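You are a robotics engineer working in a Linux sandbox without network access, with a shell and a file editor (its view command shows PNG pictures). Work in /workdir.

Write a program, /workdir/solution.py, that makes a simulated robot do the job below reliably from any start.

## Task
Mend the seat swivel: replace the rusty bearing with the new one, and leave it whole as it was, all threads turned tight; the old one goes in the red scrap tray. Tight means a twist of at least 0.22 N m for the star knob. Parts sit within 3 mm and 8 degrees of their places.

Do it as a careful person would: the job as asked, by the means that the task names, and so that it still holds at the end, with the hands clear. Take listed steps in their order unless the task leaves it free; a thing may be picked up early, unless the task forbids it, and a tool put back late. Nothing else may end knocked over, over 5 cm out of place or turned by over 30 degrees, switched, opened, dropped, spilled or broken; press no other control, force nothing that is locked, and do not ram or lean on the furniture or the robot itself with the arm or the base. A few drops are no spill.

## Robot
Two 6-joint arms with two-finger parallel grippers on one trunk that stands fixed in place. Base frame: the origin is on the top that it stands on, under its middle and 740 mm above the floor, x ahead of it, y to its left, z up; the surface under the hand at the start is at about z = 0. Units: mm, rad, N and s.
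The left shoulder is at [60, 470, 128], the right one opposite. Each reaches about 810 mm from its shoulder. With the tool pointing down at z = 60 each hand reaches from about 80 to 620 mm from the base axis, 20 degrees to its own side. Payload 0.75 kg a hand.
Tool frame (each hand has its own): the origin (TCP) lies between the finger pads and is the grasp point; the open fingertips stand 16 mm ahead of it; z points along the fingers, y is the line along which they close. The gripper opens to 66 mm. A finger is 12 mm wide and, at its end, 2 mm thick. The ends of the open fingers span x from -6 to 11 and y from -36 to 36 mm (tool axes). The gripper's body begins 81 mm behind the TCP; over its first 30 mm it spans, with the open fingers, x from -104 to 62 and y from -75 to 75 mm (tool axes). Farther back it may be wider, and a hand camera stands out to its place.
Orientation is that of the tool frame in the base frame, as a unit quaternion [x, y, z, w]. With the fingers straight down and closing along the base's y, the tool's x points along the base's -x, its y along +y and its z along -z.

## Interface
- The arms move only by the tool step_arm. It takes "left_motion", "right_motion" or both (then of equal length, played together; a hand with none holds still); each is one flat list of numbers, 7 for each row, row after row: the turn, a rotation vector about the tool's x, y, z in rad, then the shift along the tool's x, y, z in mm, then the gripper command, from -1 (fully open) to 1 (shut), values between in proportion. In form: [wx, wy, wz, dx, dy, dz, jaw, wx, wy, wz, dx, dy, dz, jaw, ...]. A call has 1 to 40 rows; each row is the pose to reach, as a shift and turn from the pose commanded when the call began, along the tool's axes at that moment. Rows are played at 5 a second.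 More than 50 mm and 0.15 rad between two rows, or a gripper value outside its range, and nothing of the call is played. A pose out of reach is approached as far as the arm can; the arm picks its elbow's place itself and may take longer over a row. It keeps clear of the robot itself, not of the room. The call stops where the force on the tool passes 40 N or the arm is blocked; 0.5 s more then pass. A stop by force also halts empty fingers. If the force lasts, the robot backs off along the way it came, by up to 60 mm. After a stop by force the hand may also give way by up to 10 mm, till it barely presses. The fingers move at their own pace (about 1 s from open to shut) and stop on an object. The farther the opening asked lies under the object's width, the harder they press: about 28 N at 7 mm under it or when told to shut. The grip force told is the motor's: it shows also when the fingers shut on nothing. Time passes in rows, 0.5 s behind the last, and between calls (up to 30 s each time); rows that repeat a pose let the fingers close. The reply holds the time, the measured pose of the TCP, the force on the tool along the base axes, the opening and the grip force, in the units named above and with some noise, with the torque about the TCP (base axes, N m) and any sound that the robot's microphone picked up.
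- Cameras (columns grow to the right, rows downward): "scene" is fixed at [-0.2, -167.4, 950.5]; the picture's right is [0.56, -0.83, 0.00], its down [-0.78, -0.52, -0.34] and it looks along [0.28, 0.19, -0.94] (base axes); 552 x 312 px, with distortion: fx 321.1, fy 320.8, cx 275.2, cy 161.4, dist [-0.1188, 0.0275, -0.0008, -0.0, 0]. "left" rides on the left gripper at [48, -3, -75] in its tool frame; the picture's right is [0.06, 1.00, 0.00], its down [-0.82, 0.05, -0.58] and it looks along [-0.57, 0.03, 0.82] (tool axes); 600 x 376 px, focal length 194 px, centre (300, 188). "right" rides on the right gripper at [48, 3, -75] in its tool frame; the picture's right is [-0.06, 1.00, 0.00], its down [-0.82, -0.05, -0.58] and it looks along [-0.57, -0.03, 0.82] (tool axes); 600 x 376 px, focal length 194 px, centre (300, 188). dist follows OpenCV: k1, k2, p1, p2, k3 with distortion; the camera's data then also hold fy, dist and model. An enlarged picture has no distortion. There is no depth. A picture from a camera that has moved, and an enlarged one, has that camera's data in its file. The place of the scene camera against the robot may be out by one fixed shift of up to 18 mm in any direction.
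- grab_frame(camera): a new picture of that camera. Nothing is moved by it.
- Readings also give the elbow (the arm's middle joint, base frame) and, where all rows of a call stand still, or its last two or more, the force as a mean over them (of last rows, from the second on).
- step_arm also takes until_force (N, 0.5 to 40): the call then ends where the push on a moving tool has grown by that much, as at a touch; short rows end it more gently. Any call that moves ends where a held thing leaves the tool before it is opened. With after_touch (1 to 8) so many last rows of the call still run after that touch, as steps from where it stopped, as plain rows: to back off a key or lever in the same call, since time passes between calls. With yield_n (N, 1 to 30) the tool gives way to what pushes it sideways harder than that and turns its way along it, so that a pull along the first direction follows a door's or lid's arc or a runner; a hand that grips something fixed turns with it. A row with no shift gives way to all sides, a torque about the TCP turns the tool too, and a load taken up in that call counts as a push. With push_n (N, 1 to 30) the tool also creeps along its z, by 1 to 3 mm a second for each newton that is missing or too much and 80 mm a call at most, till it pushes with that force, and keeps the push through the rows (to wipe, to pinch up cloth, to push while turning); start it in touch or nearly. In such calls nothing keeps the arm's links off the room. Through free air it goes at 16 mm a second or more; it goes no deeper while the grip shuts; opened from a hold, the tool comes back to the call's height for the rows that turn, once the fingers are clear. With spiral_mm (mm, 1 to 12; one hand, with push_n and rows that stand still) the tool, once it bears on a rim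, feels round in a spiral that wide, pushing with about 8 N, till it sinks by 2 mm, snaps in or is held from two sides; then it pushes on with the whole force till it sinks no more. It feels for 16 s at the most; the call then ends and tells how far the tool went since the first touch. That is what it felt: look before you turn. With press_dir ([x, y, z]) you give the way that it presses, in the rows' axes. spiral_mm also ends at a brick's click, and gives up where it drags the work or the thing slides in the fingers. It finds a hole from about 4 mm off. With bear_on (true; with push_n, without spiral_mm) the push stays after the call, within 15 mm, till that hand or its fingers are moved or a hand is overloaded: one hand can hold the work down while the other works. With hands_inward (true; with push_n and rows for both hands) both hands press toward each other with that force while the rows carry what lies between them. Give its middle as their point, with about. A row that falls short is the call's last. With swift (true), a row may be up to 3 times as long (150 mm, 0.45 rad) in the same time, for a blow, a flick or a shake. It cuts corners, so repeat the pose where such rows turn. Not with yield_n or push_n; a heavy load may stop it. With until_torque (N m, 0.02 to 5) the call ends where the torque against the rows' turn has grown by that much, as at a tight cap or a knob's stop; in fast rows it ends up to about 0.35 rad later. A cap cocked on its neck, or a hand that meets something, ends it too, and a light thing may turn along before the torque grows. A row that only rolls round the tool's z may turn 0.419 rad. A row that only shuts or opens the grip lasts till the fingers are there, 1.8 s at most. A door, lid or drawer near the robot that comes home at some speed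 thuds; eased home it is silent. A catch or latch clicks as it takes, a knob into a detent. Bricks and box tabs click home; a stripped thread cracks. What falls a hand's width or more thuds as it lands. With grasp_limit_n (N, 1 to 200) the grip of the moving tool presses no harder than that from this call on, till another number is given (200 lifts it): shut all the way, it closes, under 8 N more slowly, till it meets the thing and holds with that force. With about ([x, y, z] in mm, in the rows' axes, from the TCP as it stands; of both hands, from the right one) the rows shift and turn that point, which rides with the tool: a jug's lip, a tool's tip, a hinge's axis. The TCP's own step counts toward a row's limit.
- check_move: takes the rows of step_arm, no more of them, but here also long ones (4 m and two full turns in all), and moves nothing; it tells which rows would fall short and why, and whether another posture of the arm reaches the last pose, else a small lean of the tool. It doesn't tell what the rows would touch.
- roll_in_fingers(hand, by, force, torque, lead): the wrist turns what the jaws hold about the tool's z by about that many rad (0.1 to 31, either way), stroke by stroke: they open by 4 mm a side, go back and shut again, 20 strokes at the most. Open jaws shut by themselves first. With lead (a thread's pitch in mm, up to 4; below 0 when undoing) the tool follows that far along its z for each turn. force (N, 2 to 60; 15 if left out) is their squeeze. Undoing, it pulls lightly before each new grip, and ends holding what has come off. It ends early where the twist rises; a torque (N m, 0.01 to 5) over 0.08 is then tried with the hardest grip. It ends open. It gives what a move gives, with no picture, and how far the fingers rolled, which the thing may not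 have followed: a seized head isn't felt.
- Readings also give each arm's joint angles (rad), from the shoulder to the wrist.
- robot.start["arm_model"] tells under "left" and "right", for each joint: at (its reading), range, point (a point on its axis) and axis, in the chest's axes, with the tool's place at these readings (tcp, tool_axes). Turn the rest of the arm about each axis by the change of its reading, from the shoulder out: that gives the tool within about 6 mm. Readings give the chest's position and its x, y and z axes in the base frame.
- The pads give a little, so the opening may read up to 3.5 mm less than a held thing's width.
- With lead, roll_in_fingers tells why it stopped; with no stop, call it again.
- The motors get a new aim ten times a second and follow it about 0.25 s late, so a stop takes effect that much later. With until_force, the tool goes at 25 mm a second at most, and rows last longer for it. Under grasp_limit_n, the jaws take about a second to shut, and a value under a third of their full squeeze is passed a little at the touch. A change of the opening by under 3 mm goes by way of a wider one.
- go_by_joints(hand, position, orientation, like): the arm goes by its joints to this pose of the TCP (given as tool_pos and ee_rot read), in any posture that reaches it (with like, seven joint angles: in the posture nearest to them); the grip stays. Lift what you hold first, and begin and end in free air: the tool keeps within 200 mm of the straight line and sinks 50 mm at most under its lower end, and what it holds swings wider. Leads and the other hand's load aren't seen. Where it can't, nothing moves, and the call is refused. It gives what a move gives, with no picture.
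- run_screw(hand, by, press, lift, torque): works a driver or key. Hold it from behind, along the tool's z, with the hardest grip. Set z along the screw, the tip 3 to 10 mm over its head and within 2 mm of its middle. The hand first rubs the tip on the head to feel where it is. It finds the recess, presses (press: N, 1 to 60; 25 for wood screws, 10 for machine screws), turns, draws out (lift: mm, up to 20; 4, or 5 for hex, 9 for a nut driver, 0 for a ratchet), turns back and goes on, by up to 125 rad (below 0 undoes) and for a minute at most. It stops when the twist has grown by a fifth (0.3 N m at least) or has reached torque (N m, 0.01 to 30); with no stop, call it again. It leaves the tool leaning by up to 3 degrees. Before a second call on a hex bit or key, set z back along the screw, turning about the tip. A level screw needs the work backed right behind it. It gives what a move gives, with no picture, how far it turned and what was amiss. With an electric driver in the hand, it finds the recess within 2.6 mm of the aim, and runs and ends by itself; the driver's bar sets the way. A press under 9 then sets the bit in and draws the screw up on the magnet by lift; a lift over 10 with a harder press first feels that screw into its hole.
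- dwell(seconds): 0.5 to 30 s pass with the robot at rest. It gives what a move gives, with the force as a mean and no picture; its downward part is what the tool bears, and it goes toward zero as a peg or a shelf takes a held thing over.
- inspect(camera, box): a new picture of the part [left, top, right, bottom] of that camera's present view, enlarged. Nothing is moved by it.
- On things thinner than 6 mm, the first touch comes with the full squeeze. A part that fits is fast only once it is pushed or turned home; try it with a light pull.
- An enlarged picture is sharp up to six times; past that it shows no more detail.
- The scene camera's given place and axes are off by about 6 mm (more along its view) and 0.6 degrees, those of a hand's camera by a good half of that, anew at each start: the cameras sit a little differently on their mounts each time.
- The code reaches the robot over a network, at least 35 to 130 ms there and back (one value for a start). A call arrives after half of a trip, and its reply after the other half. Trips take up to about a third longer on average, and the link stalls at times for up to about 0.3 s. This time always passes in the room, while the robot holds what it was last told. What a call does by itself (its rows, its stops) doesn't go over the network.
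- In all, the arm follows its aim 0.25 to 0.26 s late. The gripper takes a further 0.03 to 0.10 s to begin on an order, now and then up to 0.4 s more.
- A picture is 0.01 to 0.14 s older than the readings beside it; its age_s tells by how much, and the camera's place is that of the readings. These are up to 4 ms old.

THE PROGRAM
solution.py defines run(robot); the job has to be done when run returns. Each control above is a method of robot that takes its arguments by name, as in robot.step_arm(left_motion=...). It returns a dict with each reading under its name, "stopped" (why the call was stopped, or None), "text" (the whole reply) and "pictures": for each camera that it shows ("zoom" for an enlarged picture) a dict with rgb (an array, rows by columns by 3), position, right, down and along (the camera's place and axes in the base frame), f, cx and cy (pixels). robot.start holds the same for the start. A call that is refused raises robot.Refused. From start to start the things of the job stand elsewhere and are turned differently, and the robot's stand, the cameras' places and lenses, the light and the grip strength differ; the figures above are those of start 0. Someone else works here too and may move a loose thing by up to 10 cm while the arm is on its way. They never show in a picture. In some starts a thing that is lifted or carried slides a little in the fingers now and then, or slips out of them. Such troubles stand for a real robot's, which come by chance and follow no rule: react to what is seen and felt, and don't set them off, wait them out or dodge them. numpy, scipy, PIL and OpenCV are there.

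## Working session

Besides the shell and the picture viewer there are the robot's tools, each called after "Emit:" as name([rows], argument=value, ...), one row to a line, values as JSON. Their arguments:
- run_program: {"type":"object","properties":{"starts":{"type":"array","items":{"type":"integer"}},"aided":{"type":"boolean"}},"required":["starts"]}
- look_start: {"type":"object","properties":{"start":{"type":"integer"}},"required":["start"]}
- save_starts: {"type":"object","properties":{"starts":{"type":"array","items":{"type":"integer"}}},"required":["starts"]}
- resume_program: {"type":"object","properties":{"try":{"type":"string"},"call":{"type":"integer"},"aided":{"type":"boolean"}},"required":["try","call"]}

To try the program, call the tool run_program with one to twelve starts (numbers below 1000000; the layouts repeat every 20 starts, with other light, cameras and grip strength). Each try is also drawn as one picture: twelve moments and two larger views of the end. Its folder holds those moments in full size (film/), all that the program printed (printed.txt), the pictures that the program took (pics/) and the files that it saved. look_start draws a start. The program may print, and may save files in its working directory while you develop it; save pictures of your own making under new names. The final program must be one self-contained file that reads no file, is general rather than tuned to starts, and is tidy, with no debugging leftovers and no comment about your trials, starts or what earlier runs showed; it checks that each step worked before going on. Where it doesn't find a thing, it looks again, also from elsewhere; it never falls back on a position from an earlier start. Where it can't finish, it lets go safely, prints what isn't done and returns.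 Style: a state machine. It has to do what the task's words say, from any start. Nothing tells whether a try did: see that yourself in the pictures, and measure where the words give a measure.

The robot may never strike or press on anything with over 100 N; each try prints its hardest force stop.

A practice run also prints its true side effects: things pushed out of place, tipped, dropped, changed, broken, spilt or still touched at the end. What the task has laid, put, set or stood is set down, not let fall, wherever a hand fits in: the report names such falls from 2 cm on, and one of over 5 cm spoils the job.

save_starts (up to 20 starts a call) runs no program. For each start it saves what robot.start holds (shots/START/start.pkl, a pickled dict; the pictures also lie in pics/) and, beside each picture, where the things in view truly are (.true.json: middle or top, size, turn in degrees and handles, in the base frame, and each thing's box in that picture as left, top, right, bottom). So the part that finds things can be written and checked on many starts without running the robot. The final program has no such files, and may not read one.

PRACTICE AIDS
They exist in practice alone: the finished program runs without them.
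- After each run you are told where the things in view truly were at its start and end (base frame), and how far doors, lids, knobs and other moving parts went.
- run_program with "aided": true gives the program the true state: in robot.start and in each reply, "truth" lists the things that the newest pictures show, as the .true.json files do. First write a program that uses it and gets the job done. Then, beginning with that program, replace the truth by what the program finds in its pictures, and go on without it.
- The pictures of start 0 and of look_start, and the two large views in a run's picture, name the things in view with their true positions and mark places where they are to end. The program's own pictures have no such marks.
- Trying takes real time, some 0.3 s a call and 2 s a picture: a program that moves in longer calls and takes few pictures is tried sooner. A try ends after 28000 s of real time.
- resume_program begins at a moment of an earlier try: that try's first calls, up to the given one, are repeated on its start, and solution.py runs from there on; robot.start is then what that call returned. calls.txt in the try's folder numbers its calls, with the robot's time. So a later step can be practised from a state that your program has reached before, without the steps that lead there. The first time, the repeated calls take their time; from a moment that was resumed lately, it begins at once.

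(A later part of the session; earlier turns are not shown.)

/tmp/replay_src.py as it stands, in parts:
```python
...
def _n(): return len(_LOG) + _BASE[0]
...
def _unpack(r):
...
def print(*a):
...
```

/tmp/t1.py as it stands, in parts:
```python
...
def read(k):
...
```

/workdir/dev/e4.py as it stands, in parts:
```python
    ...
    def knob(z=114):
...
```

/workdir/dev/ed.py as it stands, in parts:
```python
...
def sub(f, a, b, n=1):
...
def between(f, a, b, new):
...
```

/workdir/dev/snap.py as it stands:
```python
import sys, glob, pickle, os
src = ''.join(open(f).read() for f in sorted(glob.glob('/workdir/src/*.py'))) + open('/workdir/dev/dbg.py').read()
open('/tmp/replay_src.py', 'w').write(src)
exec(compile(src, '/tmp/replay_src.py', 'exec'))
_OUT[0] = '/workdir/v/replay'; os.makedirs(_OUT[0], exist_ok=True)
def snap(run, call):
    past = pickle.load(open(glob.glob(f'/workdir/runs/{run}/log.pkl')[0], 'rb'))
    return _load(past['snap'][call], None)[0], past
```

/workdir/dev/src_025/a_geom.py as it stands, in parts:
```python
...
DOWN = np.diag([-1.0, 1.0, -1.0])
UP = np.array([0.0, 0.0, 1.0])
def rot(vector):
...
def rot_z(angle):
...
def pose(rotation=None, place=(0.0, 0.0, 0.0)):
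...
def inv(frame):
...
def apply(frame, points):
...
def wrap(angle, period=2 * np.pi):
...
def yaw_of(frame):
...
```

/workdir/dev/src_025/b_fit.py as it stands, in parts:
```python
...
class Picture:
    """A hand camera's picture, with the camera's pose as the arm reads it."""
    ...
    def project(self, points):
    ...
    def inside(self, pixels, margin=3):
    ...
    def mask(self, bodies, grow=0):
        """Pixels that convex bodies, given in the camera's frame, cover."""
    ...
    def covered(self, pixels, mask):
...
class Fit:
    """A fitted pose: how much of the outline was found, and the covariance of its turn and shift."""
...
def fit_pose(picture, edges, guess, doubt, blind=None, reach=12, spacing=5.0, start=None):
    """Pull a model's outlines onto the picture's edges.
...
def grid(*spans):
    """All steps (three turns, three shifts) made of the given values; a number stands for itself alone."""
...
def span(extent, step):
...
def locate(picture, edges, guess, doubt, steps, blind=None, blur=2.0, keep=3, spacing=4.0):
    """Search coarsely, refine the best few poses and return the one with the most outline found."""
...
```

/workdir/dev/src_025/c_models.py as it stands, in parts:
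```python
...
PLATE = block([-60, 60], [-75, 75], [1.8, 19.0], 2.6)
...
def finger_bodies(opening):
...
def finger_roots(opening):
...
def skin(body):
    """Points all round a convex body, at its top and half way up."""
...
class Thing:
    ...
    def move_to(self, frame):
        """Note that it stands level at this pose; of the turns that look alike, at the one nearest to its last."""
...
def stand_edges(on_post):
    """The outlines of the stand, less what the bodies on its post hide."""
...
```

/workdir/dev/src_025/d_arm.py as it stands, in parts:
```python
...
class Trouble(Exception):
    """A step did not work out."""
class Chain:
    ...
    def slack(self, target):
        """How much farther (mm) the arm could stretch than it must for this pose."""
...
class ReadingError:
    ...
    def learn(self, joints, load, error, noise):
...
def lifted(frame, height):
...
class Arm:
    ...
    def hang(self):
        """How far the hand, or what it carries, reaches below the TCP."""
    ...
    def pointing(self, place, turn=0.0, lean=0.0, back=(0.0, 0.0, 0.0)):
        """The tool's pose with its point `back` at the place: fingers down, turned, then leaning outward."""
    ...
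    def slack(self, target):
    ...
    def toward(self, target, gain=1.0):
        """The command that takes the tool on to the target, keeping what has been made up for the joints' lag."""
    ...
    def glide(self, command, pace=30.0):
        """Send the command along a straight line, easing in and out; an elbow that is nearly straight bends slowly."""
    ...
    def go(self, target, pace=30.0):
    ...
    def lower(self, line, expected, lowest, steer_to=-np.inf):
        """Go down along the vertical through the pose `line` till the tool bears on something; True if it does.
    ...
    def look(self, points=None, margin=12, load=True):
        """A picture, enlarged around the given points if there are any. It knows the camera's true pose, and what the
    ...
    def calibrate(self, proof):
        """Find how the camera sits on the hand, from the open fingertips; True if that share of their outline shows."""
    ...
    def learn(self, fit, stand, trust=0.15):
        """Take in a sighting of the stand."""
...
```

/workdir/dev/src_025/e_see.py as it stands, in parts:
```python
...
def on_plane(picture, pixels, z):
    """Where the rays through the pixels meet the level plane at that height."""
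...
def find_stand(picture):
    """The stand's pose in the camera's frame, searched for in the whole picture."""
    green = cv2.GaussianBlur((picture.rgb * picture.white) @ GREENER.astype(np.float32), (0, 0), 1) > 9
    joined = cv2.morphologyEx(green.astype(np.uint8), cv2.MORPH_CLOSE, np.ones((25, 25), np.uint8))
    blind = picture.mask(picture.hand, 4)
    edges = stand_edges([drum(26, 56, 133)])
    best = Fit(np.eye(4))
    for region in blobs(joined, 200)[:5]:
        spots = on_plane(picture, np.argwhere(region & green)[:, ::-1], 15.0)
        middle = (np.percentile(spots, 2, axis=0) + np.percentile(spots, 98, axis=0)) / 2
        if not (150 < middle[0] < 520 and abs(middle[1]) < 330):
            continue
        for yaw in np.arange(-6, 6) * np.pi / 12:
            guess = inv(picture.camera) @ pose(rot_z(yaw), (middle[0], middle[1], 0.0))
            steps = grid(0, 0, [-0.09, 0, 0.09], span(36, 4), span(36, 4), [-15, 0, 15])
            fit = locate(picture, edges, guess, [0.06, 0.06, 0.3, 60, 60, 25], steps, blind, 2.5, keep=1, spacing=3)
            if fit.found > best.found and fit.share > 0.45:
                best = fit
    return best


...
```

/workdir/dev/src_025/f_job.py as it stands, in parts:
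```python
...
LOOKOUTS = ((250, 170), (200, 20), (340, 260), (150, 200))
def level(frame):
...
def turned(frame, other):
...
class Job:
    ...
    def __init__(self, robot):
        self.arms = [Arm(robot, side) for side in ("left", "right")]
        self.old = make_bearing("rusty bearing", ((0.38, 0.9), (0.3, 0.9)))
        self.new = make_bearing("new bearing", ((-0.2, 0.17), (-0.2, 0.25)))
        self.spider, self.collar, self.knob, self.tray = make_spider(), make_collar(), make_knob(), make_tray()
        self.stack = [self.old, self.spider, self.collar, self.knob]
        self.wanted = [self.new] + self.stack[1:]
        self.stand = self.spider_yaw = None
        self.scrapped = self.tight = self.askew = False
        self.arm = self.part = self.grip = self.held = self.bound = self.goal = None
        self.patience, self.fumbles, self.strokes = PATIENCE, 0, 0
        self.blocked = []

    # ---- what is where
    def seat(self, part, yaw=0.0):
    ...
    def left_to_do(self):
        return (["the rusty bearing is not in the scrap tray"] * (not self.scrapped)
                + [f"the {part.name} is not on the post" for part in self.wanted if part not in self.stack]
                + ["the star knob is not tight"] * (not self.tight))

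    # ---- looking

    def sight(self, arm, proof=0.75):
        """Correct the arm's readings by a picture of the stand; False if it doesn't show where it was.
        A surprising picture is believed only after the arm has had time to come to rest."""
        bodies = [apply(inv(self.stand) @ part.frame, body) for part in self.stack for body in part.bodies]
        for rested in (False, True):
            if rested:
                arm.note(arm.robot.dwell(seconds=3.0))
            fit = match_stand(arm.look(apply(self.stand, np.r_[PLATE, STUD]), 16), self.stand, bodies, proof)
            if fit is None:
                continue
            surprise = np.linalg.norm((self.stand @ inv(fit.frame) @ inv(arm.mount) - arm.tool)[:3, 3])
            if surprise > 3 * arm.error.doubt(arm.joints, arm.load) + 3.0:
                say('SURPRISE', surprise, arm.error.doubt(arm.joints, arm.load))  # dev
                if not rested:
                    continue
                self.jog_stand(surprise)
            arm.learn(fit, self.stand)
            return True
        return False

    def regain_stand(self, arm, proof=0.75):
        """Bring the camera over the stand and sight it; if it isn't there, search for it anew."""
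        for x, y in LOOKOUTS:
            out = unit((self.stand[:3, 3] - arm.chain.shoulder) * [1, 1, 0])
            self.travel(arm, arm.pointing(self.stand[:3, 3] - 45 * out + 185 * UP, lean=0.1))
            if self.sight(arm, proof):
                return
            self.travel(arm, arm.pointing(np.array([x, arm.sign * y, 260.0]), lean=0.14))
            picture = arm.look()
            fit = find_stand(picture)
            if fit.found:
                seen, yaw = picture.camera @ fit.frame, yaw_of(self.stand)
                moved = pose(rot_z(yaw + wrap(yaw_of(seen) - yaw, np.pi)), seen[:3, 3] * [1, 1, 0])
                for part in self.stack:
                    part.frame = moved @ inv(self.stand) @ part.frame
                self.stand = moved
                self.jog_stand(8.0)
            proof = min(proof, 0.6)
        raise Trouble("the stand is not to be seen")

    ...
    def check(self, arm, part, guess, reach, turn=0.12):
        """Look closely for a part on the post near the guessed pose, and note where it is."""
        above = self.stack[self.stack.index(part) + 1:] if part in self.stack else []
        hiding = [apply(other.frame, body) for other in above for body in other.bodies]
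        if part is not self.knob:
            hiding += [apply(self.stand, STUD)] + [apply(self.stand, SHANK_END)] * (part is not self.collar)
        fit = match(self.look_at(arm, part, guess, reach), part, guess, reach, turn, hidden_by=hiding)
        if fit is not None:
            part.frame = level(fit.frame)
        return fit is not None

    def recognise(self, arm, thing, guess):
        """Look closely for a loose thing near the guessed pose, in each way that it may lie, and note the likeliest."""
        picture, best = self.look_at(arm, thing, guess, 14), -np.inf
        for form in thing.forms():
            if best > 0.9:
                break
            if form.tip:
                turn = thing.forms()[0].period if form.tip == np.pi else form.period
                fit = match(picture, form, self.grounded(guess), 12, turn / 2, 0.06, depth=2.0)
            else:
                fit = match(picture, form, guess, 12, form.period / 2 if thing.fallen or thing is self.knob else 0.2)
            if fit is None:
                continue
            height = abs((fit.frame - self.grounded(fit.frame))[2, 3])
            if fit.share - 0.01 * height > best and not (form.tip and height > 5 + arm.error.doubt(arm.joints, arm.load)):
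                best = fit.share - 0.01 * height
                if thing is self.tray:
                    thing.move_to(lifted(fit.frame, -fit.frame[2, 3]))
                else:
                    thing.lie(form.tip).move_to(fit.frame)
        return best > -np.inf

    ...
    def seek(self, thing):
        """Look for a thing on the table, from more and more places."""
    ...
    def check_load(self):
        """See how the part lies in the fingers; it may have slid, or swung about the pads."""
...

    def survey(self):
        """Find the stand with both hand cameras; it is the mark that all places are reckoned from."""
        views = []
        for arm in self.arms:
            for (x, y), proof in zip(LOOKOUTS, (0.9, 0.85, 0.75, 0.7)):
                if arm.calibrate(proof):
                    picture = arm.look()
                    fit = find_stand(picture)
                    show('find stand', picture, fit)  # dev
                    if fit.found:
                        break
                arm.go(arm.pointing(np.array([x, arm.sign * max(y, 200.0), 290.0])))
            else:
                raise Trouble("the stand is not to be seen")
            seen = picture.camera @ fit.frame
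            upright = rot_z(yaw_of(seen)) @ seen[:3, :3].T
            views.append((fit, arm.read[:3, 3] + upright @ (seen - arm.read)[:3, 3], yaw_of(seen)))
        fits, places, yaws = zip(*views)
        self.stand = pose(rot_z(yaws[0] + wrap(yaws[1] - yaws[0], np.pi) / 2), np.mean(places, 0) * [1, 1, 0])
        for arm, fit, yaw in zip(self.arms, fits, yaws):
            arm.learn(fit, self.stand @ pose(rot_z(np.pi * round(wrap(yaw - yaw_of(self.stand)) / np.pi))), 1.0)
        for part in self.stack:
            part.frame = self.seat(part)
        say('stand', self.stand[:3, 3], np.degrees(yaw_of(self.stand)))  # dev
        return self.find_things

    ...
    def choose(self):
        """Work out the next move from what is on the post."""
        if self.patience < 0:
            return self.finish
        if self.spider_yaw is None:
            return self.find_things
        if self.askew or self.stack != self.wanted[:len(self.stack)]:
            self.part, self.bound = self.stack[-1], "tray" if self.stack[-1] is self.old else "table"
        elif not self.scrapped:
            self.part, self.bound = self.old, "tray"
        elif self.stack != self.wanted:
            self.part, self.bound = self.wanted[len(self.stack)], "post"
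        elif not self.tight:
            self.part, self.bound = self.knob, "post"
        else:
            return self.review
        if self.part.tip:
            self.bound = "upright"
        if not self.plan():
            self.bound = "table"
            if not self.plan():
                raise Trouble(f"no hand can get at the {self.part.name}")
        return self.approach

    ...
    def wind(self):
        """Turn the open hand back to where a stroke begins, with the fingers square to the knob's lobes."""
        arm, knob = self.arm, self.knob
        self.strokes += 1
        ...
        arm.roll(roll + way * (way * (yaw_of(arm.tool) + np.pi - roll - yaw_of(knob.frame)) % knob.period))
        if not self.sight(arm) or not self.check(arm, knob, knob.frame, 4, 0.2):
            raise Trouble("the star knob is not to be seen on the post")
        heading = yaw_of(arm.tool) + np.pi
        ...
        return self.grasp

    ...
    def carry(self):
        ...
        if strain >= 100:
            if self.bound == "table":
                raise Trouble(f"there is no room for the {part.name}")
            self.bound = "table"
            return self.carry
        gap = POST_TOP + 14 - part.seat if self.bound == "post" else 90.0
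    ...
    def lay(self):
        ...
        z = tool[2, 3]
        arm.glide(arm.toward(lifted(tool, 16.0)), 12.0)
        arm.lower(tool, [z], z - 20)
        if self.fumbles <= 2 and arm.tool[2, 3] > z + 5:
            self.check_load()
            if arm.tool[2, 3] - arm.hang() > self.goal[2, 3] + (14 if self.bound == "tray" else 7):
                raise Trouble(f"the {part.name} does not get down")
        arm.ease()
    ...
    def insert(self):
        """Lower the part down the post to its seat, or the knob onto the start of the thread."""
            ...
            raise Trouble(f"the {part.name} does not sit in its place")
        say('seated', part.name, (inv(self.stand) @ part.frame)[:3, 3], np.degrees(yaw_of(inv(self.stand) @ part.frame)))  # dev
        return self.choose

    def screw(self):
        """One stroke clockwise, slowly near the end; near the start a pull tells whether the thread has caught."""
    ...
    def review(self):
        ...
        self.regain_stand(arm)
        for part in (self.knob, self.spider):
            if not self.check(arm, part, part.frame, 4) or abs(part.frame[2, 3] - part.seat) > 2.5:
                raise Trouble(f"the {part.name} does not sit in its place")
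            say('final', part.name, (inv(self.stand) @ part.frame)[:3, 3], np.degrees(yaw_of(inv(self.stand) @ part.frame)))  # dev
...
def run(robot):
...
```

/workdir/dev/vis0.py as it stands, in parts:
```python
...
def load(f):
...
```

View /workdir/v/m.png

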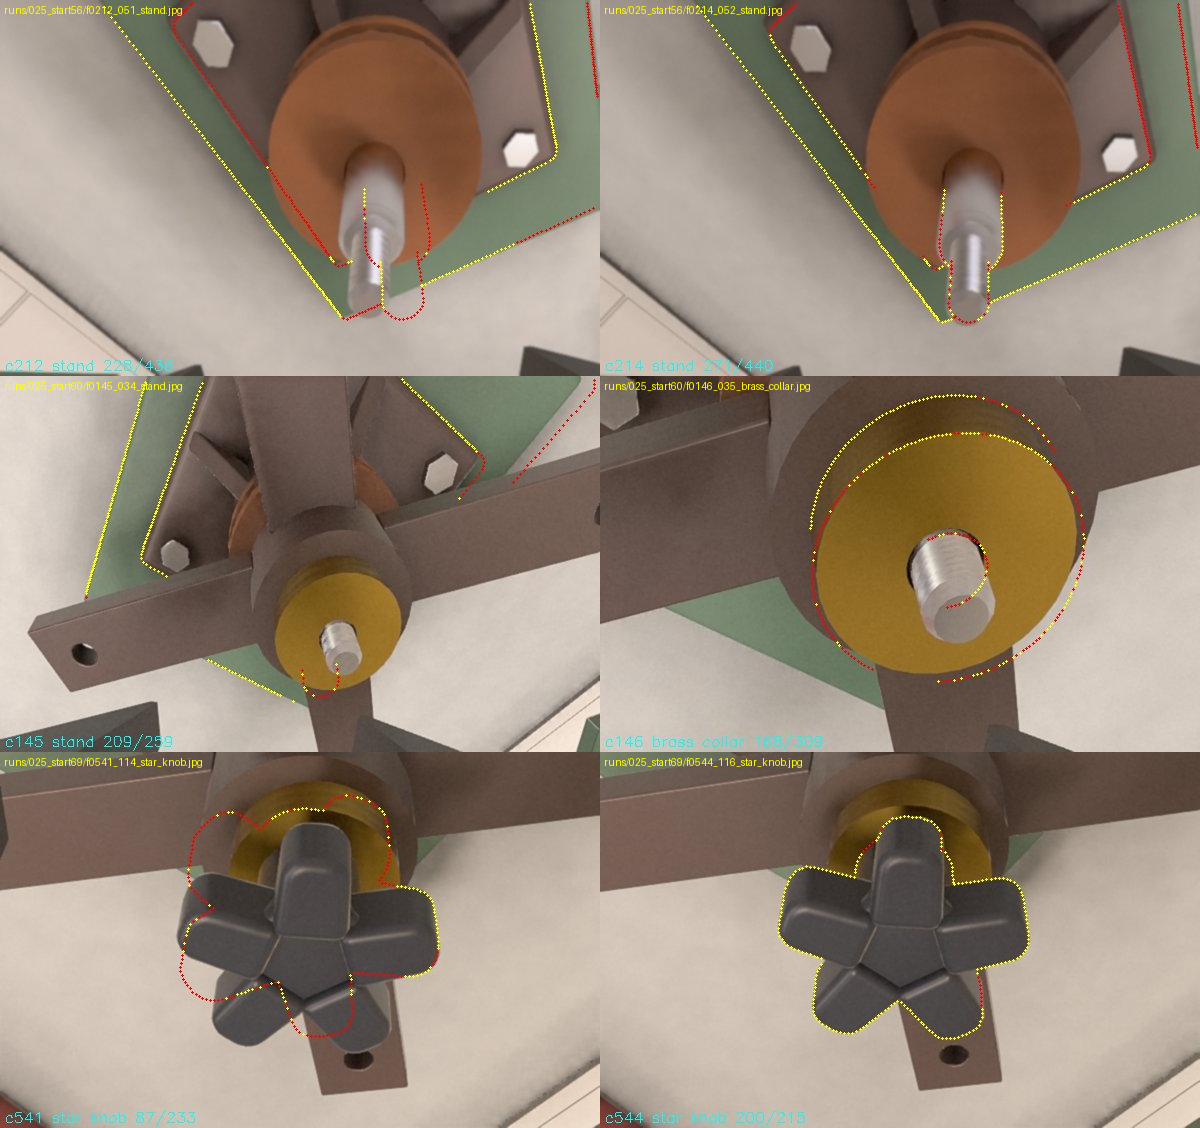

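```bash
cd /workdir && for r in runs/02[45]_start*; do echo $r $(grep "STATE tighten" $r/say.txt | awk '{print $7}'|head -1) free $(grep "\] stroke" $r/say.txt | awk '{print $NF}' | tr '\n' ' ') '|' $(grep "  tighten" $r/say.txt | awk '{print $3":"$4}' | tr '\n' ' '); done; python - <<'EOF'
import pickle,glob,numpy as np
for r in ['025_start69','025_start46','025_start62']:
    L=pickle.load(open(f'runs/{r}/log.pkl','rb'))['log']
    for n,(nm,kw,rep) in enumerate(L):
        if 'until_torque' in kw and rep['stopped']:
            side='left' if 'left_motion' in kw else 'right'
            for m in range(n-1,n+18):
                q=L[m][2]
                if side+'_grip_width' in q: print(r,m+1,q[side+'_grip_width'],q[side+'_gripper_force'],q[side+'_wrist_torque'],q[side+'_contact_force'],q[side+'_joint angles'][-1])
EOF
```

```text
runs/024_start11 free |
runs/024_start37 right free 0.08 0.04 0.09 0.05 0.03 0.04 0.1 | -0.087:-0.212 -0.089:0.032 -0.082:0.226 -0.052:0.272 -0.026:0.362
runs/024_start41 right free 0.06 0.06 0.03 0.06 0.04 0.08 0.07 | -0.017:-0.182 -0.017:0.05 -0.01:0.301 0.014:0.338 0.044:0.37
runs/024_start42 right free 0.05 0.04 0.03 0.04 0.03 0.02 0.05 | -0.112:-0.165 -0.113:0.124 -0.094:0.237 -0.068:0.325 -0.045:0.284 -0.019:0.323 0.01:0.354
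runs/024_start43 right free 0.06 0.04 0.06 0.02 0.05 0.08 0.06 | -0.045:-0.077 -0.045:0.162 -0.03:0.291 -0.009:0.298 0.021:0.327 0.045:0.397
runs/024_start45 right free 0.08 0.05 0.05 0.04 0.03 0.04 0.09 | -0.098:-0.159 -0.099:0.107 -0.084:0.259 -0.059:0.257 -0.03:0.282 -0.002:0.343
runs/024_start46 right free 0.04 0.04 0.05 0.05 0.03 0.08 0.09 | -0.082:-0.095 -0.082:0.079 -0.066:0.237 -0.042:0.279 -0.012:0.325 0.012:0.333 0.042:0.411
runs/024_start47 right free 0.06 0.04 0.05 0.04 0.03 0.05 0.03 | -0.089:-0.114 -0.091:0.057 -0.073:0.221 -0.047:0.282 -0.021:0.261 0.003:0.345
runs/024_start48 left free 0.05 0.06 0.06 0.05 0.1 0.06 0.07 | -0.051:-0.186 -0.052:0.041 -0.044:0.212 -0.017:0.253 0.012:0.283 0.04:0.332 0.066:0.32 0.094:0.364
runs/024_start50 left free 0.04 0.05 0.07 0.07 0.04 0.07 0.06 | -0.115:-0.149 -0.117:0.052 -0.108:0.241 -0.079:0.26 -0.056:0.319 -0.028:0.309 0.003:0.371
runs/024_start53 left free 0.03 0.04 0.05 0.03 0.05 0.05 0.04 | 0.101:-0.101 0.101:0.128 0.119:0.273 0.145:0.305 0.171:0.339 0.199:0.3 0.223:0.384
runs/024_start54 right free 0.04 0.06 0.05 0.04 0.03 0.04 0.08 | -0.075:-0.155 -0.075:0.099 -0.063:0.254 -0.04:0.278 -0.01:0.311 0.016:0.342
runs/025_start11 free |
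runs/025_start46 right free 0.07 0.06 0.04 0.1 0.04 0.05 0.09 | -0.098:-0.216 -0.099:0.08 -0.091:0.252 -0.058:0.276 -0.035:0.287 -0.005:0.338 0.019:0.36
runs/025_start51 right free 0.04 0.03 0.07 0.03 0.04 0.05 0.05 | -0.005:-0.191 -0.007:0.096 -0.003:0.267 0.023:0.359
runs/025_start55 right free 0.07 0.07 0.05 0.1 0.07 0.05 0.08 | -0.065:-0.135 -0.066:0.095 -0.047:0.248 -0.023:0.267 0.0:0.313 0.028:0.321 0.054:0.369
runs/025_start56 left free 0.05 0.06 0.06 0.05 0.03 0.06 0.07 | -0.096:-0.203 -0.098:0.08 -0.087:0.239 -0.056:0.281 -0.033:0.289 -0.007:0.294 0.019:0.348
runs/025_start57 right free 0.07 0.05 0.05 0.02 0.07 0.05 0.07 | -0.056:-0.174 -0.058:0.045 -0.04:0.227 -0.016:0.274 0.007:0.302 0.037:0.325 0.063:0.312 0.098:0.304 0.127:0.258 0.152:0.336 0.185:0.336 0.213:0.417
runs/025_start58 right free 0.05 0.09 0.03 0.06 0.06 0.06 0.06 | -0.087:-0.094 -0.089:0.076 -0.075:0.263 -0.049:0.297 -0.021:0.323 0.003:0.378
runs/025_start59 left free 0.06 0.08 0.05 0.07 0.05 0.01 0.07 | -0.042:-0.167 -0.042:0.102 -0.024:0.231 -0.0:0.26 0.03:0.294 0.056:0.311 0.08:0.324 0.108:0.396
runs/025_start60 right free 0.06 0.08 0.06 0.04 0.03 0.02 0.06 | -0.073:-0.208 -0.075:0.152 -0.058:0.218 -0.033:0.268 0.0:0.311 0.024:0.361
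runs/025_start62 right free 0.05 0.04 0.05 0.09 0.04 0.07 0.05 | 0.176:-0.191 0.176:0.138 0.192:0.269 0.216:0.272 0.246:0.325 0.272:0.345
runs/025_start64 free |
runs/025_start69 left free 0.04 0.06 0.04 0.07 0.06 0.12 0.08 | 0.003:-0.244 0.002:0.105 0.023:0.211 0.049:0.201 0.075:0.256 0.106:0.221 0.133:0.237 0.176:0.175 0.218:0.052 0.244:0.137 0.272:0.056 0.309:0.043 0.326:0.062 0.354:0.215 0.374:0.264 0.398:0.322 0.429:0.361
025_start69 517 39.6 33.3 [-0.37, -0.15, -0.06] [-8.3, 15.9, -4.2] 2.243
025_start69 518 39.8 33.2 [0.21, 0.28, -0.23] [5.9, -9.4, 5.1] -0.003
025_start69 519 39.8 33.1 [-0.28, -0.2, 0.09] [-9.1, 14.3, -1.6] -0.002
025_start69 520 39.8 33.0 [-0.24, -0.13, 0.2] [-8.6, 12.7, 0.6] -0.023
025_start69 521 39.6 32.7 [-0.22, -0.15, 0.19] [-8.4, 14.8, -1.5] -0.049
025_start69 522 39.4 31.8 [0.22, 0.26, 0.27] [8.9, -17.0, 9.0] -0.075
025_start69 523 39.3 32.1 [-0.23, -0.12, 0.21] [-10.8, 16.8, -0.9] -0.106
025_start69 524 39.3 31.4 [0.2, 0.21, 0.25] [5.4, -11.4, 6.5] -0.133
025_start69 525 38.9 30.6 [0.22, 0.3, 0.19] [6.6, -13.8, 6.5] -0.176
025_start69 526 38.6 29.7 [-0.27, -0.15, 0.04] [-8.6, 15.2, -1.9] -0.218
025_start69 527 38.2 28.5 [0.02, 0.09, 0.14] [-2.0, 2.0, -0.2] -0.244
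025_start69 528 38.1 27.5 [0.22, 0.25, 0.07] [4.6, -8.1, 5.2] -0.272
025_start69 529 37.7 26.5 [-0.23, -0.22, 0.03] [-8.6, 14.6, -0.8] -0.309
025_start69 530 37.7 26.0 [-0.25, -0.16, 0.05] [-2.8, 3.1, -0.5] -0.326
025_start69 531 37.6 32.9 [-0.27, -0.23, 0.2] [-3.9, 5.7, -0.1] -0.354
025_start69 532 37.4 32.6 [-0.35, -0.14, 0.25] [-9.6, 12.9, -2.6] -0.374
025_start69 533 37.4 32.2 [-0.3, -0.1, 0.31] [-3.8, 6.2, -1.0] -0.398
025_start69 534 37.4 31.9 [-0.26, -0.12, 0.35] [-4.6, 6.2, 0.1] -0.429
025_start69 535 66.0 0.1 [-0.17, -0.08, 0.01] [-8.3, 14.1, -4.4] -0.464
025_start46 509 39.5 32.1 [-0.39, 0.06, -0.01] [9.4, 15.2, 2.6] -2.248
025_start46 510 39.6 32.0 [-0.12, 0.47, -0.22] [7.8, 11.9, 7.5] -0.098
025_start46 511 39.6 31.9 [0.1, 0.28, 0.07] [0.4, 0.1, 1.4] -0.099
025_start46 512 39.6 32.4 [-0.1, 0.35, 0.25] [6.9, 11.5, 5.5] -0.091
025_start46 513 39.6 32.1 [-0.19, 0.31, 0.28] [10.1, 12.7, 8.1] -0.058
025_start46 514 39.6 32.3 [0.39, 0.01, 0.27] [-7.5, -11.3, -2.1] -0.035
025_start46 515 39.6 31.8 [0.38, 0.06, 0.32] [-5.1, -8.4, -0.3] -0.005
025_start46 516 39.6 31.8 [-0.11, 0.36, 0.36] [9.1, 12.4, 8.0] 0.019
025_start46 517 65.6 0.1 [0.03, 0.01, 0.04] [0.2, 0.6, -1.5] 0.021
025_start46 518 65.6 0.1 [0.2, -0.18, -0.05] [-6.8, -10.6, -3.6] 0.058
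025_start46 519 65.6 0.1 [-0.24, 0.11, -0.01] [8.3, 12.2, 2.1] -0.009
025_start46 520 65.6 0.0 [-0.24, 0.07, 0.01] [8.0, 12.2, 2.7] 0.014
025_start46 524 65.6 0.2 [0.02, -0.13, -0.03] [3.4, 4.7, 2.4] 0.003
025_start46 525 65.6 0.1 [0.19, -0.07, 0.01] [4.8, 3.3, 3.1] 0.044Traceback (most recent call last):
  File "<stdin>", line 8, in <module>
IndexError: list index out of range
```

```bash
cd /workdir && cat dev/replay.py; cat > /tmp/collect.py <<'EOF'
import sys, glob, pickle, os
exec(open('/workdir/dev/snap.py').read())
run_name=sys.argv[1]
past = pickle.load(open(glob.glob(f'/workdir/runs/{run_name}/log.pkl')[0], 'rb'))
OUT=[]
_ms=match_stand
def match_stand(picture, guess, on_post, proof):
    fit=_ms(picture, guess, on_post, proof)
    import copy as cp
    p=cp.copy(picture); p.rgb=picture.rgb.astype(np.float16)
    OUT.append(dict(call=_n(),pic=p.__dict__,guess=guess,on_post=on_post,proof=proof,fit=None if fit is None else (fit.frame,fit.found,fit.sought)))
    return fit
def show(*a): pass
run(None,past)
pickle.dump(OUT,open(f'/tmp/stand_{run_name}.pkl','wb'))
print(run_name,len(OUT))
EOF
(for r in 025_start56 025_start46 025_start62; do python /tmp/collect.py $r | tail -1; done) & (for r in 025_start60 025_start51 025_start69; do python /tmp/collect.py $r | tail -1; done); wait
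```

```text
"""replay.py RUN [CALL]: run the current sources against a recorded try."""
import sys, glob, pickle, os, shutil
src = ''.join(open(f).read() for f in sorted(glob.glob('/workdir/src/*.py'))) + open('/workdir/dev/dbg.py').read()
open('/tmp/replay_src.py', 'w').write(src)
exec(compile(src, '/tmp/replay_src.py', 'exec'))
past = pickle.load(open(glob.glob(f'/workdir/runs/{sys.argv[1]}*/log.pkl')[0], 'rb'))
_OUT[0] = '/workdir/v/replay'; shutil.rmtree(_OUT[0], True); os.makedirs(_OUT[0])
run(None, past, int(sys.argv[2]) if len(sys.argv) > 2 else None)
[510] 025_start60 44
[506] 025_start56 43
[510] 025_start51 41
[525] 025_start46 41
[550] 025_start69 44
[521] 025_start62 40
```

```bash
cd /workdir && cat > /tmp/t_stand.py <<'EOF'
import sys, glob, pickle, os, time
exec(open('/workdir/dev/snap.py').read())
def show(*a): pass
old=match_stand
def v2(picture, guess, on_post, proof):
    frame, blind, edges = inv(picture.camera) @ guess, picture.mask(picture.hand, 5), stand_edges(on_post)
    best = Fit(frame)
    for reach, turn, blur in ((6, 0.0, 3.0), (36, 0.09, 8.0)):
        steps = grid(0, 0, span(turn, 0.03), span(reach, blur / 2), span(reach, blur / 2), span(reach, 12))
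        doubt=[0.03] * 3 + [2 * reach] * 3
        best = max(best, locate(picture, edges, frame, doubt, steps, blind, blur), key=Fit.merit)
        for width in (16, 32):
            if best.share < 0.92:
                best = max(best, fit_pose(picture, edges, frame, np.multiply(doubt,2), blind, width, 4.0, best.frame), key=Fit.merit)
        if best.share > 0.88: break
    return best if best.share > proof and best.found > 50 else None
def v3(picture, guess, on_post, proof):
    blind, edges = picture.mask(picture.hand, 5), stand_edges(on_post)
    best = Fit(inv(picture.camera) @ guess)
    frame=best.frame
    tilts = [(0,0)]
    for reach, turn, blur, tilt in [(6, 0.0, 3.0,(0,0)), (36, 0.09, 8.0,(0,0))]+[(24,0.06,8.0,t) for t in ((.05,0),(-.05,0),(0,.05),(0,-.05))]:
        steps = grid(*tilt, span(turn, 0.03), span(reach, blur / 2), span(reach, blur / 2), span(reach, 12))
        doubt=[0.04] * 3 + [2 * reach] * 3
        best = max(best, locate(picture, edges, frame, doubt, steps, blind, blur), key=Fit.merit)
        if best.share > 0.88: break
    return best if best.share > proof and best.found > 50 else None
V={'old':old,'v2':v2,'v3':v3}
rng=np.random.default_rng(1)
recs=[r for f in sorted(glob.glob('/tmp/stand_*.pkl')) for r in pickle.load(open(f,'rb'))]
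good=[r for r in recs if r['fit'] and r['fit'][1]/r['fit'][2]>0.85][::3]
print('shares',np.percentile([r['fit'][1]/r['fit'][2] for r in recs if r['fit']],[0,2,5,10,25,50]))
for name in sys.argv[1:]:
    rng=np.random.default_rng(1); res=[]; t=time.time()
    for r in good:
        p=Picture.__new__(Picture); p.__dict__=dict(r['pic']); p.rgb=p.rgb.astype(np.float32)
        truth=r['fit'][0]
        for k in range(2):
            e=pose(rot(rng.normal(0,0.03,3)),rng.normal(0,6,3))
            guess=p.camera@e@truth
            fit=V[name](p,guess,r['on_post'],0.75)
            if fit is None: res.append('none'); continue
            d=np.linalg.norm(apply(fit.frame,[0,0,110])-apply(truth,[0,0,110]))
            res.append('ok' if d<1.5 else 'WRONG')
            if d>=1.5: print(name,r['call'],round(d,1),round(fit.share,2),round(r['fit'][1]/r['fit'][2],2))
    print(name,{k:res.count(k) for k in set(res)},round((time.time()-t)/len(res),2),'s')
EOF
python /tmp/t_stand.py old v2 > /tmp/o1 2>&1 & python /tmp/t_stand.py v3 > /tmp/o2 2>&1; wait; cat /tmp/o1 /tmp/o2
```

```text
[0] shares [0.67 0.92 0.93 0.95 0.97 0.98]
[0] old 177 3.0 0.87 0.96
[0] old 180 2.4 0.9 0.93
[0] old {'ok': 157, 'WRONG': 2, 'none': 7} 0.12 s
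[0] v2 {'ok': 162, 'none': 4} 0.1 s
[0] shares [0.67 0.92 0.93 0.95 0.97 0.98]
[0] v3 386 1.7 0.84 0.94
[0] v3 180 2.2 0.91 0.93
[0] v3 {'ok': 163, 'none': 1, 'WRONG': 2} 0.14 s
```

```bash
cd /workdir && python - <<'EOF'
s=open('/tmp/t_stand.py').read()
s=s.replace("V={","""def v4(picture, guess, on_post, proof):
    frame, blind, edges = inv(picture.camera) @ guess, picture.mask(picture.hand, 5), stand_edges(on_post)
    best, doubt = Fit(frame), [0.04] * 3 + [30.0] * 3
    tilted = [(24, 8.0, tilt) for tilt in 0.05 * np.r_[np.eye(2), -np.eye(2)]]
    for reach, blur, tilt in [(6, 3.0, (0, 0)), (36, 8.0, (0, 0))] + tilted:
        steps = grid(*tilt, span(reach / 400, 0.03), span(reach, blur / 2), span(reach, blur / 2), span(reach, 12))
        fit = locate(picture, edges, frame, doubt, steps, blind, blur)
        best = max(best, fit, fit_pose(picture, edges, frame, doubt, blind, 20, 4.0, fit.frame), key=Fit.merit)
        if best.share > 0.93:
            break
    return best if best.share > proof and best.found > 50 else None
V={'v4':v4,""").replace("[::3]","[int(os.environ['K'])::2]")
s+="""
for r in recs:
    if r['fit'] is None or r['fit'][1]/r['fit'][2]<0.92:
        p=Picture.__new__(Picture); p.__dict__=dict(r['pic']); p.rgb=p.rgb.astype(np.float32)
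        fit=V[name](p,r['guess'],r['on_post'],0.3)
        print(r['call'],r['fit'] and r['fit'][1:],fit.found,fit.sought,round(fit.share,2))
"""
open('/tmp/t_stand.py','w').write(s)
EOF
K=0 python /tmp/t_stand.py v4 > /tmp/o1 2>&1 & K=1 python /tmp/t_stand.py v4 > /tmp/o2 2>&1; wait; cat /tmp/o1; head -8 /tmp/o2
```

```text
[0] shares [0.67 0.92 0.93 0.95 0.97 0.98]
[0] v4 205 15.1 0.8 1.0
[0] v4 {'WRONG': 1, 'ok': 245, 'none': 4} 0.15 s
[0] 17 (141, 211) 179 217 0.82
[0] 19 (181, 210) 181 210 0.86
[0] 21 (185, 215) 186 214 0.87
[0] 212 None 387 396 0.98
[0] 214 None 393 402 0.98
[0] 145 (209, 259) 253 255 0.99
[0] 543 (206, 236) 207 235 0.88
[0] shares [0.67 0.92 0.93 0.95 0.97 0.98]
[0] v4 {'none': 6, 'ok': 242} 0.15 s
[0] 17 (141, 211) 179 217 0.82
[0] 19 (181, 210) 181 210 0.86
[0] 21 (185, 215) 186 214 0.87
[0] 212 None 387 396 0.98
[0] 214 None 393 402 0.98
[0] 145 (209, 259) 253 255 0.99
```

```bash
cd /workdir && cat > /tmp/t_van.py <<'EOF'
exec(open('/workdir/dev/snap.py').read())
import json
job,past=snap('025_start46',0)
lay=[]
for s in range(1000,1020):
    T=json.load(open(f'/workdir/shots/{s}/pics/000_scene.true.json'))
    T=T if isinstance(T,list) else T.get('things',T)
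    d={t['name']:t for t in T}
    lay.append({k:np.array(d[k]['middle'][:2]+[0.]) for k in ('swivel stand','red scrap tray','new bearing') if k in d})
st=_unpack(past['start'])
print([ (pickle.load(open(f'/workdir/shots/{s}/start.pkl','rb'))['left_tool_pos'],pickle.load(open(f'/workdir/shots/{s}/start.pkl','rb'))['right_tool_pos']) for s in range(1000,1020)])
for arm in job.arms:
    pic=Picture(st['pictures'][arm.side])
    hand=[apply(inv(arm.mount),b) for b in finger_bodies(66)+finger_roots(66)]
    m=pic.mask(hand,4)
    def vis(cam,pts):
        q=pic.project(apply(inv(cam),pts)); return (pic.inside(q,8)&~pic.covered(q,m)).mean()
    for x,y,lean in [(250,200,0),(310,180,0),(310,180,.15),(310,180,.3),(280,170,.2),(250,170,.14),(250,200,.3),(290,140,.15),(330,140,0),(330,140,.1)]:
        tool=arm.pointing(np.array([x,arm.sign*y,290.]),lean=lean); cam=tool@arm.mount
        a=[vis(cam,skin(PLATE)@rot_z(np.pi/2).T+l['swivel stand']) for l in lay]
        b=[vis(cam,job.tray.points+l['red scrap tray']) for l in lay if 'red scrap tray' in l]
        c=[vis(cam,job.new.points+l['new bearing']) for l in lay if 'new bearing' in l]
        print(arm.side,x,y,lean,'slack',round(arm.chain.slack(tool)),'stand',np.round([min(a),max(a)],2),'tray',np.mean(np.array(b)>.95),'new',np.mean(np.array(c)>.95))
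EOF
python /tmp/t_van.py
```

```text
Traceback (most recent call last):
  File "/tmp/t_van.py", line 9, in <module>
    lay.append({k:np.array(d[k]['middle'][:2]+[0.]) for k in ('swivel stand','red scrap tray','new bearing') if k in d})
                           ~~~~^^^^^^^^^^
KeyError: 'middle'
```

```bash
cd /workdir && head -c 700 shots/1000/pics/000_scene.true.json
```

```text
{"time_s": 0.0, "things": [{"name": "new bearing", "centre": [274.0, 179.0, 8.0], "size": [52.0, 52.0, 16.0], "yaw": -180.0, "tilt": 0, "foot_top_z": [0.0, 16.0], "box": [214, 144, 230, 160]}, {"name": "seat spider", "centre": [349.0, -11.0, 86.0], "size": [136.0, 136.0, 28.0], "yaw": -90.0, "tilt": 0, "foot_top_z": [72.0, 100.0], "box": [255, 123, 305, 170]}, {"name": "brass collar", "centre": [349.0, -11.0, 105.0], "size": [30.0, 30.0, 9.0], "yaw": -90.0, "tilt": 0, "foot_top_z": [101.0, 110.0]}, {"name": "star knob", "centre": [349.0, -12.0, 121.0], "size": [39.0, 41.0, 24.0], "yaw": -90.0, "tilt": 0, "foot_top_z": [109.0, 133.0], "box": [274, 135, 287, 147]}, {"name": "rusty bearing", "c
```

```bash
cd /workdir && sed -i "s/\['middle'\]/['centre']/" /tmp/t_van.py && python /tmp/t_van.py
```

```text
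[0] [([270.3, 100.7, 283.4], [323.8, -140.5, 283.3]), ([274.2, 88.8, 283.2], [307.6, -173.8, 284.3]), ([272.0, 96.4, 283.0], [311.7, -165.4, 283.6]), ([261.3, 123.9, 305.7], [270.7, -99.4, 283.1]), ([282.9, 55.8, 282.9], [283.8, -210.8, 305.5]), ([282.1, 59.5, 282.8], [293.7, -196.8, 284.9]), ([273.4, 93.4, 307.6], [265.1, -113.9, 304.7]), ([274.6, 88.6, 282.9], [300.7, -185.3, 284.5]), ([324.3, 140.2, 283.2], [272.6, -93.1, 283.1]), ([277.2, 79.6, 283.1], [286.8, -206.0, 284.5]), ([292.0, 200.3, 284.2], [280.0, -69.7, 282.8]), ([267.2, 108.2, 284.1], [321.2, -147.3, 283.8]), ([278.4, 73.5, 282.9], [307.7, -173.2, 319.5]), ([305.6, 178.4, 284.1], [274.1, -90.7, 283.0]), ([279.2, 71.1, 283.0], [323.5, -139.6, 283.9]), ([275.2, 84.9, 283.6], [314.4, -160.8, 283.5]), ([267.7, 108.2, 283.1], [267.4, -107.4, 283.2]), ([271.1, 97.7, 284.0], [322.8, -142.9, 283.3]), ([272.5, 95.0, 283.1], [299.2, -187.6, 314.7]), ([260.9, 123.9, 317.0], [318.4, -151.8, 283.6])]
[0] left 250 200 0 slack 116 stand [1. 1.] tray 0.2 new 0.85
[0] left 310 180 0 slack 79 stand [0.71 0.81] tray 0.0 new 0.95
[0] left 310 180 0.15 slack 102 stand [0.82 0.95] tray 0.0 new 0.7
[0] left 310 180 0.3 slack 127 stand [0.96 1.  ] tray 0.0 new 0.55
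[0] left 280 170 0.2 slack 117 stand [0.86 1.  ] tray 0.0 new 0.7
[0] left 250 170 0.14 slack 119 stand [1. 1.] tray 0.45 new 0.8
[0] left 250 200 0.3 slack 161 stand [0.93 1.  ] tray 0.0 new 0.8
[0] left 290 140 0.15 slack 88 stand [0.9 1. ] tray 0.0 new 0.55
[0] left 330 140 0 slack 47 stand [0.81 0.95] tray 0.0 new 0.7
[0] left 330 140 0.1 slack 62 stand [0.9 1. ] tray 0.0 new 0.55
[0] right 250 200 0 slack 116 stand [1. 1.] tray 0.55 new 0.55
[0] right 310 180 0 slack 79 stand [0.58 0.76] tray 0.45 new 0.15
[0] right 310 180 0.15 slack 102 stand [0.76 0.89] tray 0.05 new 0.15
[0] right 310 180 0.3 slack 127 stand [0.9 1. ] tray 0.0 new 0.3
[0] right 280 170 0.2 slack 117 stand [0.79 0.92] tray 0.0 new 0.3
[0] right 250 170 0.14 slack 119 stand [1. 1.] tray 0.15 new 0.6
[0] right 250 200 0.3 slack 161 stand [0.85 1.  ] tray 0.05 new 0.45
[0] right 290 140 0.15 slack 88 stand [0.83 0.97] tray 0.0 new 0.4
[0] right 330 140 0 slack 47 stand [0.75 0.85] tray 0.05 new 0.2
[0] right 330 140 0.1 slack 62 stand [0.82 0.94] tray 0.0 new 0.2
```

```bash
cd /workdir && cat dev/ed.py && python - <<'EOF'
import sys; sys.path.insert(0,'dev'); from ed import *
s=open(E).read()
i=s.index('def match_stand(')
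s=s[:i]+'''def match_stand(picture, guess, on_post, proof):
    """The fit of the stand near its guessed pose, or None. The search widens till nearly all of its outline is found."""
    frame, blind, edges = inv(picture.camera) @ guess, picture.mask(picture.hand, 5), stand_edges(on_post)
    best, doubt = Fit(frame), [0.04] * 3 + [30.0] * 3
    tilted = [(24, 8.0, tilt) for tilt in 0.05 * np.r_[np.eye(2), -np.eye(2)]]
    for reach, blur, tilt in [(6, 3.0, (0, 0)), (36, 8.0, (0, 0))] + tilted:
        steps = grid(*tilt, span(reach / 400, 0.03), span(reach, blur / 2), span(reach, blur / 2), span(reach, 12))
        fit = locate(picture, edges, frame, doubt, steps, blind, blur)
        best = max(best, fit, fit_pose(picture, edges, frame, doubt, blind, 20, 4.0, fit.frame), key=Fit.merit)
        if best.share > 0.93:
            break
    show("stand", picture, best)  # dev
    return best if best.share > proof and best.found > 50 else None
'''
open(E,'w').write(s)
sub(E,'''    """The stand's pose in the camera's frame, searched for in the whole picture."""''','''    """The stand's pose in the camera's frame, searched for in the whole picture. A mere corner of it won't do."""''')
sub(E,'''            if fit.found > best.found and fit.share > 0.45:
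''','''            whole = picture.inside(picture.project(apply(fit.frame, PLATE))).mean() > 0.7
            if whole and fit.found > best.found and fit.share > 0.45:
''')
between(F,'    def survey(self):','        for part in self.stack:\n            part.frame = self.seat(part)\n','''    def survey(self):
        """Find the stand with both hand cameras; it is the mark that all places are reckoned from."""
        fits, places, yaws = zip(*[self.glimpse(arm) for arm in self.arms])
        gap = wrap(yaws[1] - yaws[0], np.pi)
        if abs(gap) > 0.25 or np.linalg.norm((places[1] - places[0])[:2]) > 60:
            self.vantages.append(self.vantages.pop(0))
            raise Trouble("the cameras disagree about the stand")
        self.stand = pose(rot_z(yaws[0] + gap / 2), np.mean(places, 0) * [1, 1, 0])
        for arm, fit, yaw in zip(self.arms, fits, yaws):
            arm.learn(fit, self.stand @ pose(rot_z(np.pi * round(wrap(yaw - yaw_of(self.stand)) / np.pi))), 1.0)
''')
sub(F,'''    def sight(self, arm, proof=0.75):''','''    def glimpse(self, arm):
        """A first sight of the stand, from high up: its fit, and its place and turn by the arm's readings."""
        for (x, y), proof in zip(self.vantages, (0.9, 0.85, 0.75, 0.7)):
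            arm.go(arm.pointing(np.array([x, arm.sign * max(y, 200.0), 290.0])))
            if arm.calibrate(proof):
                picture = arm.look()
                fit = find_stand(picture)
                show('find stand', picture, fit)  # dev
                if fit.found:
                    seen = picture.camera @ fit.frame
                    upright = rot_z(yaw_of(seen)) @ seen[:3, :3].T
                    return fit, arm.read[:3, 3] + upright @ (seen - arm.read)[:3, 3], yaw_of(seen)
        raise Trouble("the stand is not to be seen")

    def sight(self, arm, proof=0.75):''')
sub(F,'''        self.blocked = []
''','''        self.blocked, self.vantages = [], list(LOOKOUTS)
''')
EOF
sed -n '/def survey/,/def choose/p' src/f_job.py
```

```text
C,D,E,F,B='/workdir/src/c_models.py','/workdir/src/d_arm.py','/workdir/src/e_see.py','/workdir/src/f_job.py','/workdir/src/b_fit.py'
def sub(f, a, b, n=1):
    s=open(f).read(); assert s.count(a)>=1, (f,a); assert n==0 or s.count(a)==n,(f,a,s.count(a)); open(f,'w').write(s.replace(a,b))
def between(f, a, b, new):
    s=open(f).read(); i=s.index(a); j=s.index(b,i+1) if b else len(s); open(f,'w').write(s[:i]+new+s[j:])
    def survey(self):
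        """Find the stand with both hand cameras; it is the mark that all places are reckoned from."""
        fits, places, yaws = zip(*[self.glimpse(arm) for arm in self.arms])
        gap = wrap(yaws[1] - yaws[0], np.pi)
        if abs(gap) > 0.25 or np.linalg.norm((places[1] - places[0])[:2]) > 60:
            self.vantages.append(self.vantages.pop(0))
            raise Trouble("the cameras disagree about the stand")
        self.stand = pose(rot_z(yaws[0] + gap / 2), np.mean(places, 0) * [1, 1, 0])
        for arm, fit, yaw in zip(self.arms, fits, yaws):
            arm.learn(fit, self.stand @ pose(rot_z(np.pi * round(wrap(yaw - yaw_of(self.stand)) / np.pi))), 1.0)
        for part in self.stack:
            part.frame = self.seat(part)
        say('stand', self.stand[:3, 3], np.degrees(yaw_of(self.stand)))  # dev
        return self.find_things

    def find_things(self):
        """Find the tray and the new bearing, and see how the spider is turned."""
        self.seek(self.tray)
        self.seek(self.new)
        self.arm = max(self.arms, key=lambda arm: arm.slack(pose(DOWN, self.stand[:3, 3] + 150 * UP)))
        self.regain_stand(self.arm, 0.55)
        if not self.check(self.arm, self.spider, self.seat(self.spider), 8, np.pi / 4):
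            raise Trouble("the spider is not to be seen")
        self.spider_yaw = yaw_of(inv(self.stand) @ self.spider.frame)
        self.spider.frame = self.seat(self.spider, self.spider_yaw)
        self.sight(self.arm)
        return self.choose

    def choose(self):
```

```bash
cd /workdir && python - <<'EOF'
import sys; sys.path.insert(0,'dev'); from ed import *
between(F,'''        return self.find_things

    def find_things(self):''','    def choose(self):','''        return self.study

    def study(self):
        """Let each arm that can reach the stand sight it from near by, and see how the spider is turned."""
        slacks = {arm: arm.slack(pose(DOWN, self.stand[:3, 3] + 150 * UP)) for arm in self.arms}
        for arm in sorted(self.arms, key=slacks.get):
            if slacks[arm] > -90:
                self.arm = arm
                self.regain_stand(arm, 0.6)
        if self.arm is None or not self.check(self.arm, self.spider, self.seat(self.spider), 8, np.pi / 4):
            raise Trouble("the spider is not to be seen")
        self.spider_yaw = yaw_of(inv(self.stand) @ self.spider.frame)
        self.spider.frame = self.seat(self.spider, self.spider_yaw)
        self.sight(self.arm)
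        return self.find_things

    def find_things(self):
        """Find the tray and the new bearing."""
        self.seek(self.tray)
        self.seek(self.new)
        return self.choose

''')
sub(F,'''        if self.spider_yaw is None:
            return self.find_things
''','''        if self.spider_yaw is None:
            return self.study
        if self.new.frame is None:
            return self.find_things
''')
sub(F,'''                    thing.move_to(lifted(fit.frame, -fit.frame[2, 3]))
''','''                    middle = picture.project(apply(inv(picture.camera), fit.frame[:3, 3]))
                    thing.move_to(pose(fit.frame[:3, :3], on_plane(picture, middle, 0.0)))
''')
sub(F,'''        arm.glide(arm.toward(lifted(tool, 16.0)), 12.0)
        arm.lower(tool, [z], z - 20)
        if self.fumbles <= 2 and arm.tool[2, 3] > z + 5:
            self.check_load()
            if arm.tool[2, 3] - arm.hang() > self.goal[2, 3] + (14 if self.bound == "tray" else 7):
''','''        arm.glide(arm.toward(lifted(tool, 20.0)), 12.0)
        arm.lower(tool, [z + 7, z], z - 20)
        if self.fumbles <= 2 and arm.tool[2, 3] > z + 5:
            self.check_load()
            if arm.tool[2, 3] - arm.hang() > self.goal[2, 3] + (16 if self.bound == "tray" else 12):
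''')
sub(F,'''            if self.bound == "table":
                raise Trouble(f"there is no room for the {part.name}")
''','''            if self.bound == "table":
                self.blocked.clear()
                raise Trouble(f"there is no room for the {part.name}")
''')
sub(F,'''        for part in (self.knob, self.spider):
            if not self.check(arm, part, part.frame, 4) or abs(part.frame[2, 3] - part.seat) > 2.5:
''','''        for part in (self.knob, self.spider):
            if not self.check(arm, part, part.frame, 4, part.period / 2) or abs(part.frame[2, 3] - part.seat) > 2.5:
''')
sub(F,'''yaw_of(inv(self.stand) @ part.frame)))  # dev
        return self.finish
''','''yaw_of(inv(self.stand) @ part.frame)))  # dev
        self.reviewed = True
        return self.finish
''')
sub(F,'self.scrapped = self.tight = self.askew = False','self.scrapped = self.tight = self.askew = self.reviewed = False')
sub(F,'''                + ["the star knob is not tight"] * (not self.tight))
''','''                + ["the star knob is not tight"] * (not self.tight)
                + ["the swivel has not been seen to be whole"] * (not self.reviewed))
''')
sub(F,'''            part.frame = level(fit.frame)
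        return fit is not None''','''            part.frame = level(fit.frame)
        return fit is not None''')
sub(F,'''        if not self.sight(arm) or not self.check(arm, knob, knob.frame, 4, 0.2):
''','''        if not self.sight(arm) or not any(self.check(arm, knob, knob.frame, 4, turn) for turn in (0.2, knob.period / 2)):
''')
EOF
grep -n "slack" runs/025_start56/say.txt | head -3; python - <<'EOF'
exec(open('/workdir/dev/snap.py').read())
for r in ('025_start56','025_start46','025_start51'):
    past=pickle.load(open(f'/workdir/runs/{r}/log.pkl','rb'))
    k=sorted(past['snap'])[1]
    job,_=snap(r,k)
    print(r,job.stand[:3,3],[a.slack(pose(DOWN, job.stand[:3, 3] + 150 * UP)) for a in job.arms])
EOF
```

```text
[0] 025_start56 [347.94  46.43  -0.  ] [np.float64(56.344244781752764), np.float64(-23.911460526440237)]
[0] 025_start46 [348.1  -24.63  -0.  ] [np.float64(-10.684444486906841), np.float64(32.27220127512737)]
[0] 025_start51 [365.35 -19.59  -0.  ] [np.float64(-10.72199816243051), np.float64(15.27213077717147)]
```

```bash
cd /workdir && python - <<'EOF'
import sys; sys.path.insert(0,'dev'); from ed import *
sub(F,'slacks[arm] > -90','slacks[arm] > -70')
sub(F,'''        for part in (self.knob, self.spider):
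            if not self.check(arm, part, part.frame, 4, part.period / 2) or''','''        for part, turn in ((self.knob, self.knob.period / 2), (self.spider, 0.12)):
            if not self.check(arm, part, part.frame, 4, turn) or''')
EOF
python dev/build.py dev stop=8 && python -m pyflakes solution.py 2>/dev/null | head; cp -r src dev/src_026
```

```text
1813 lines
```

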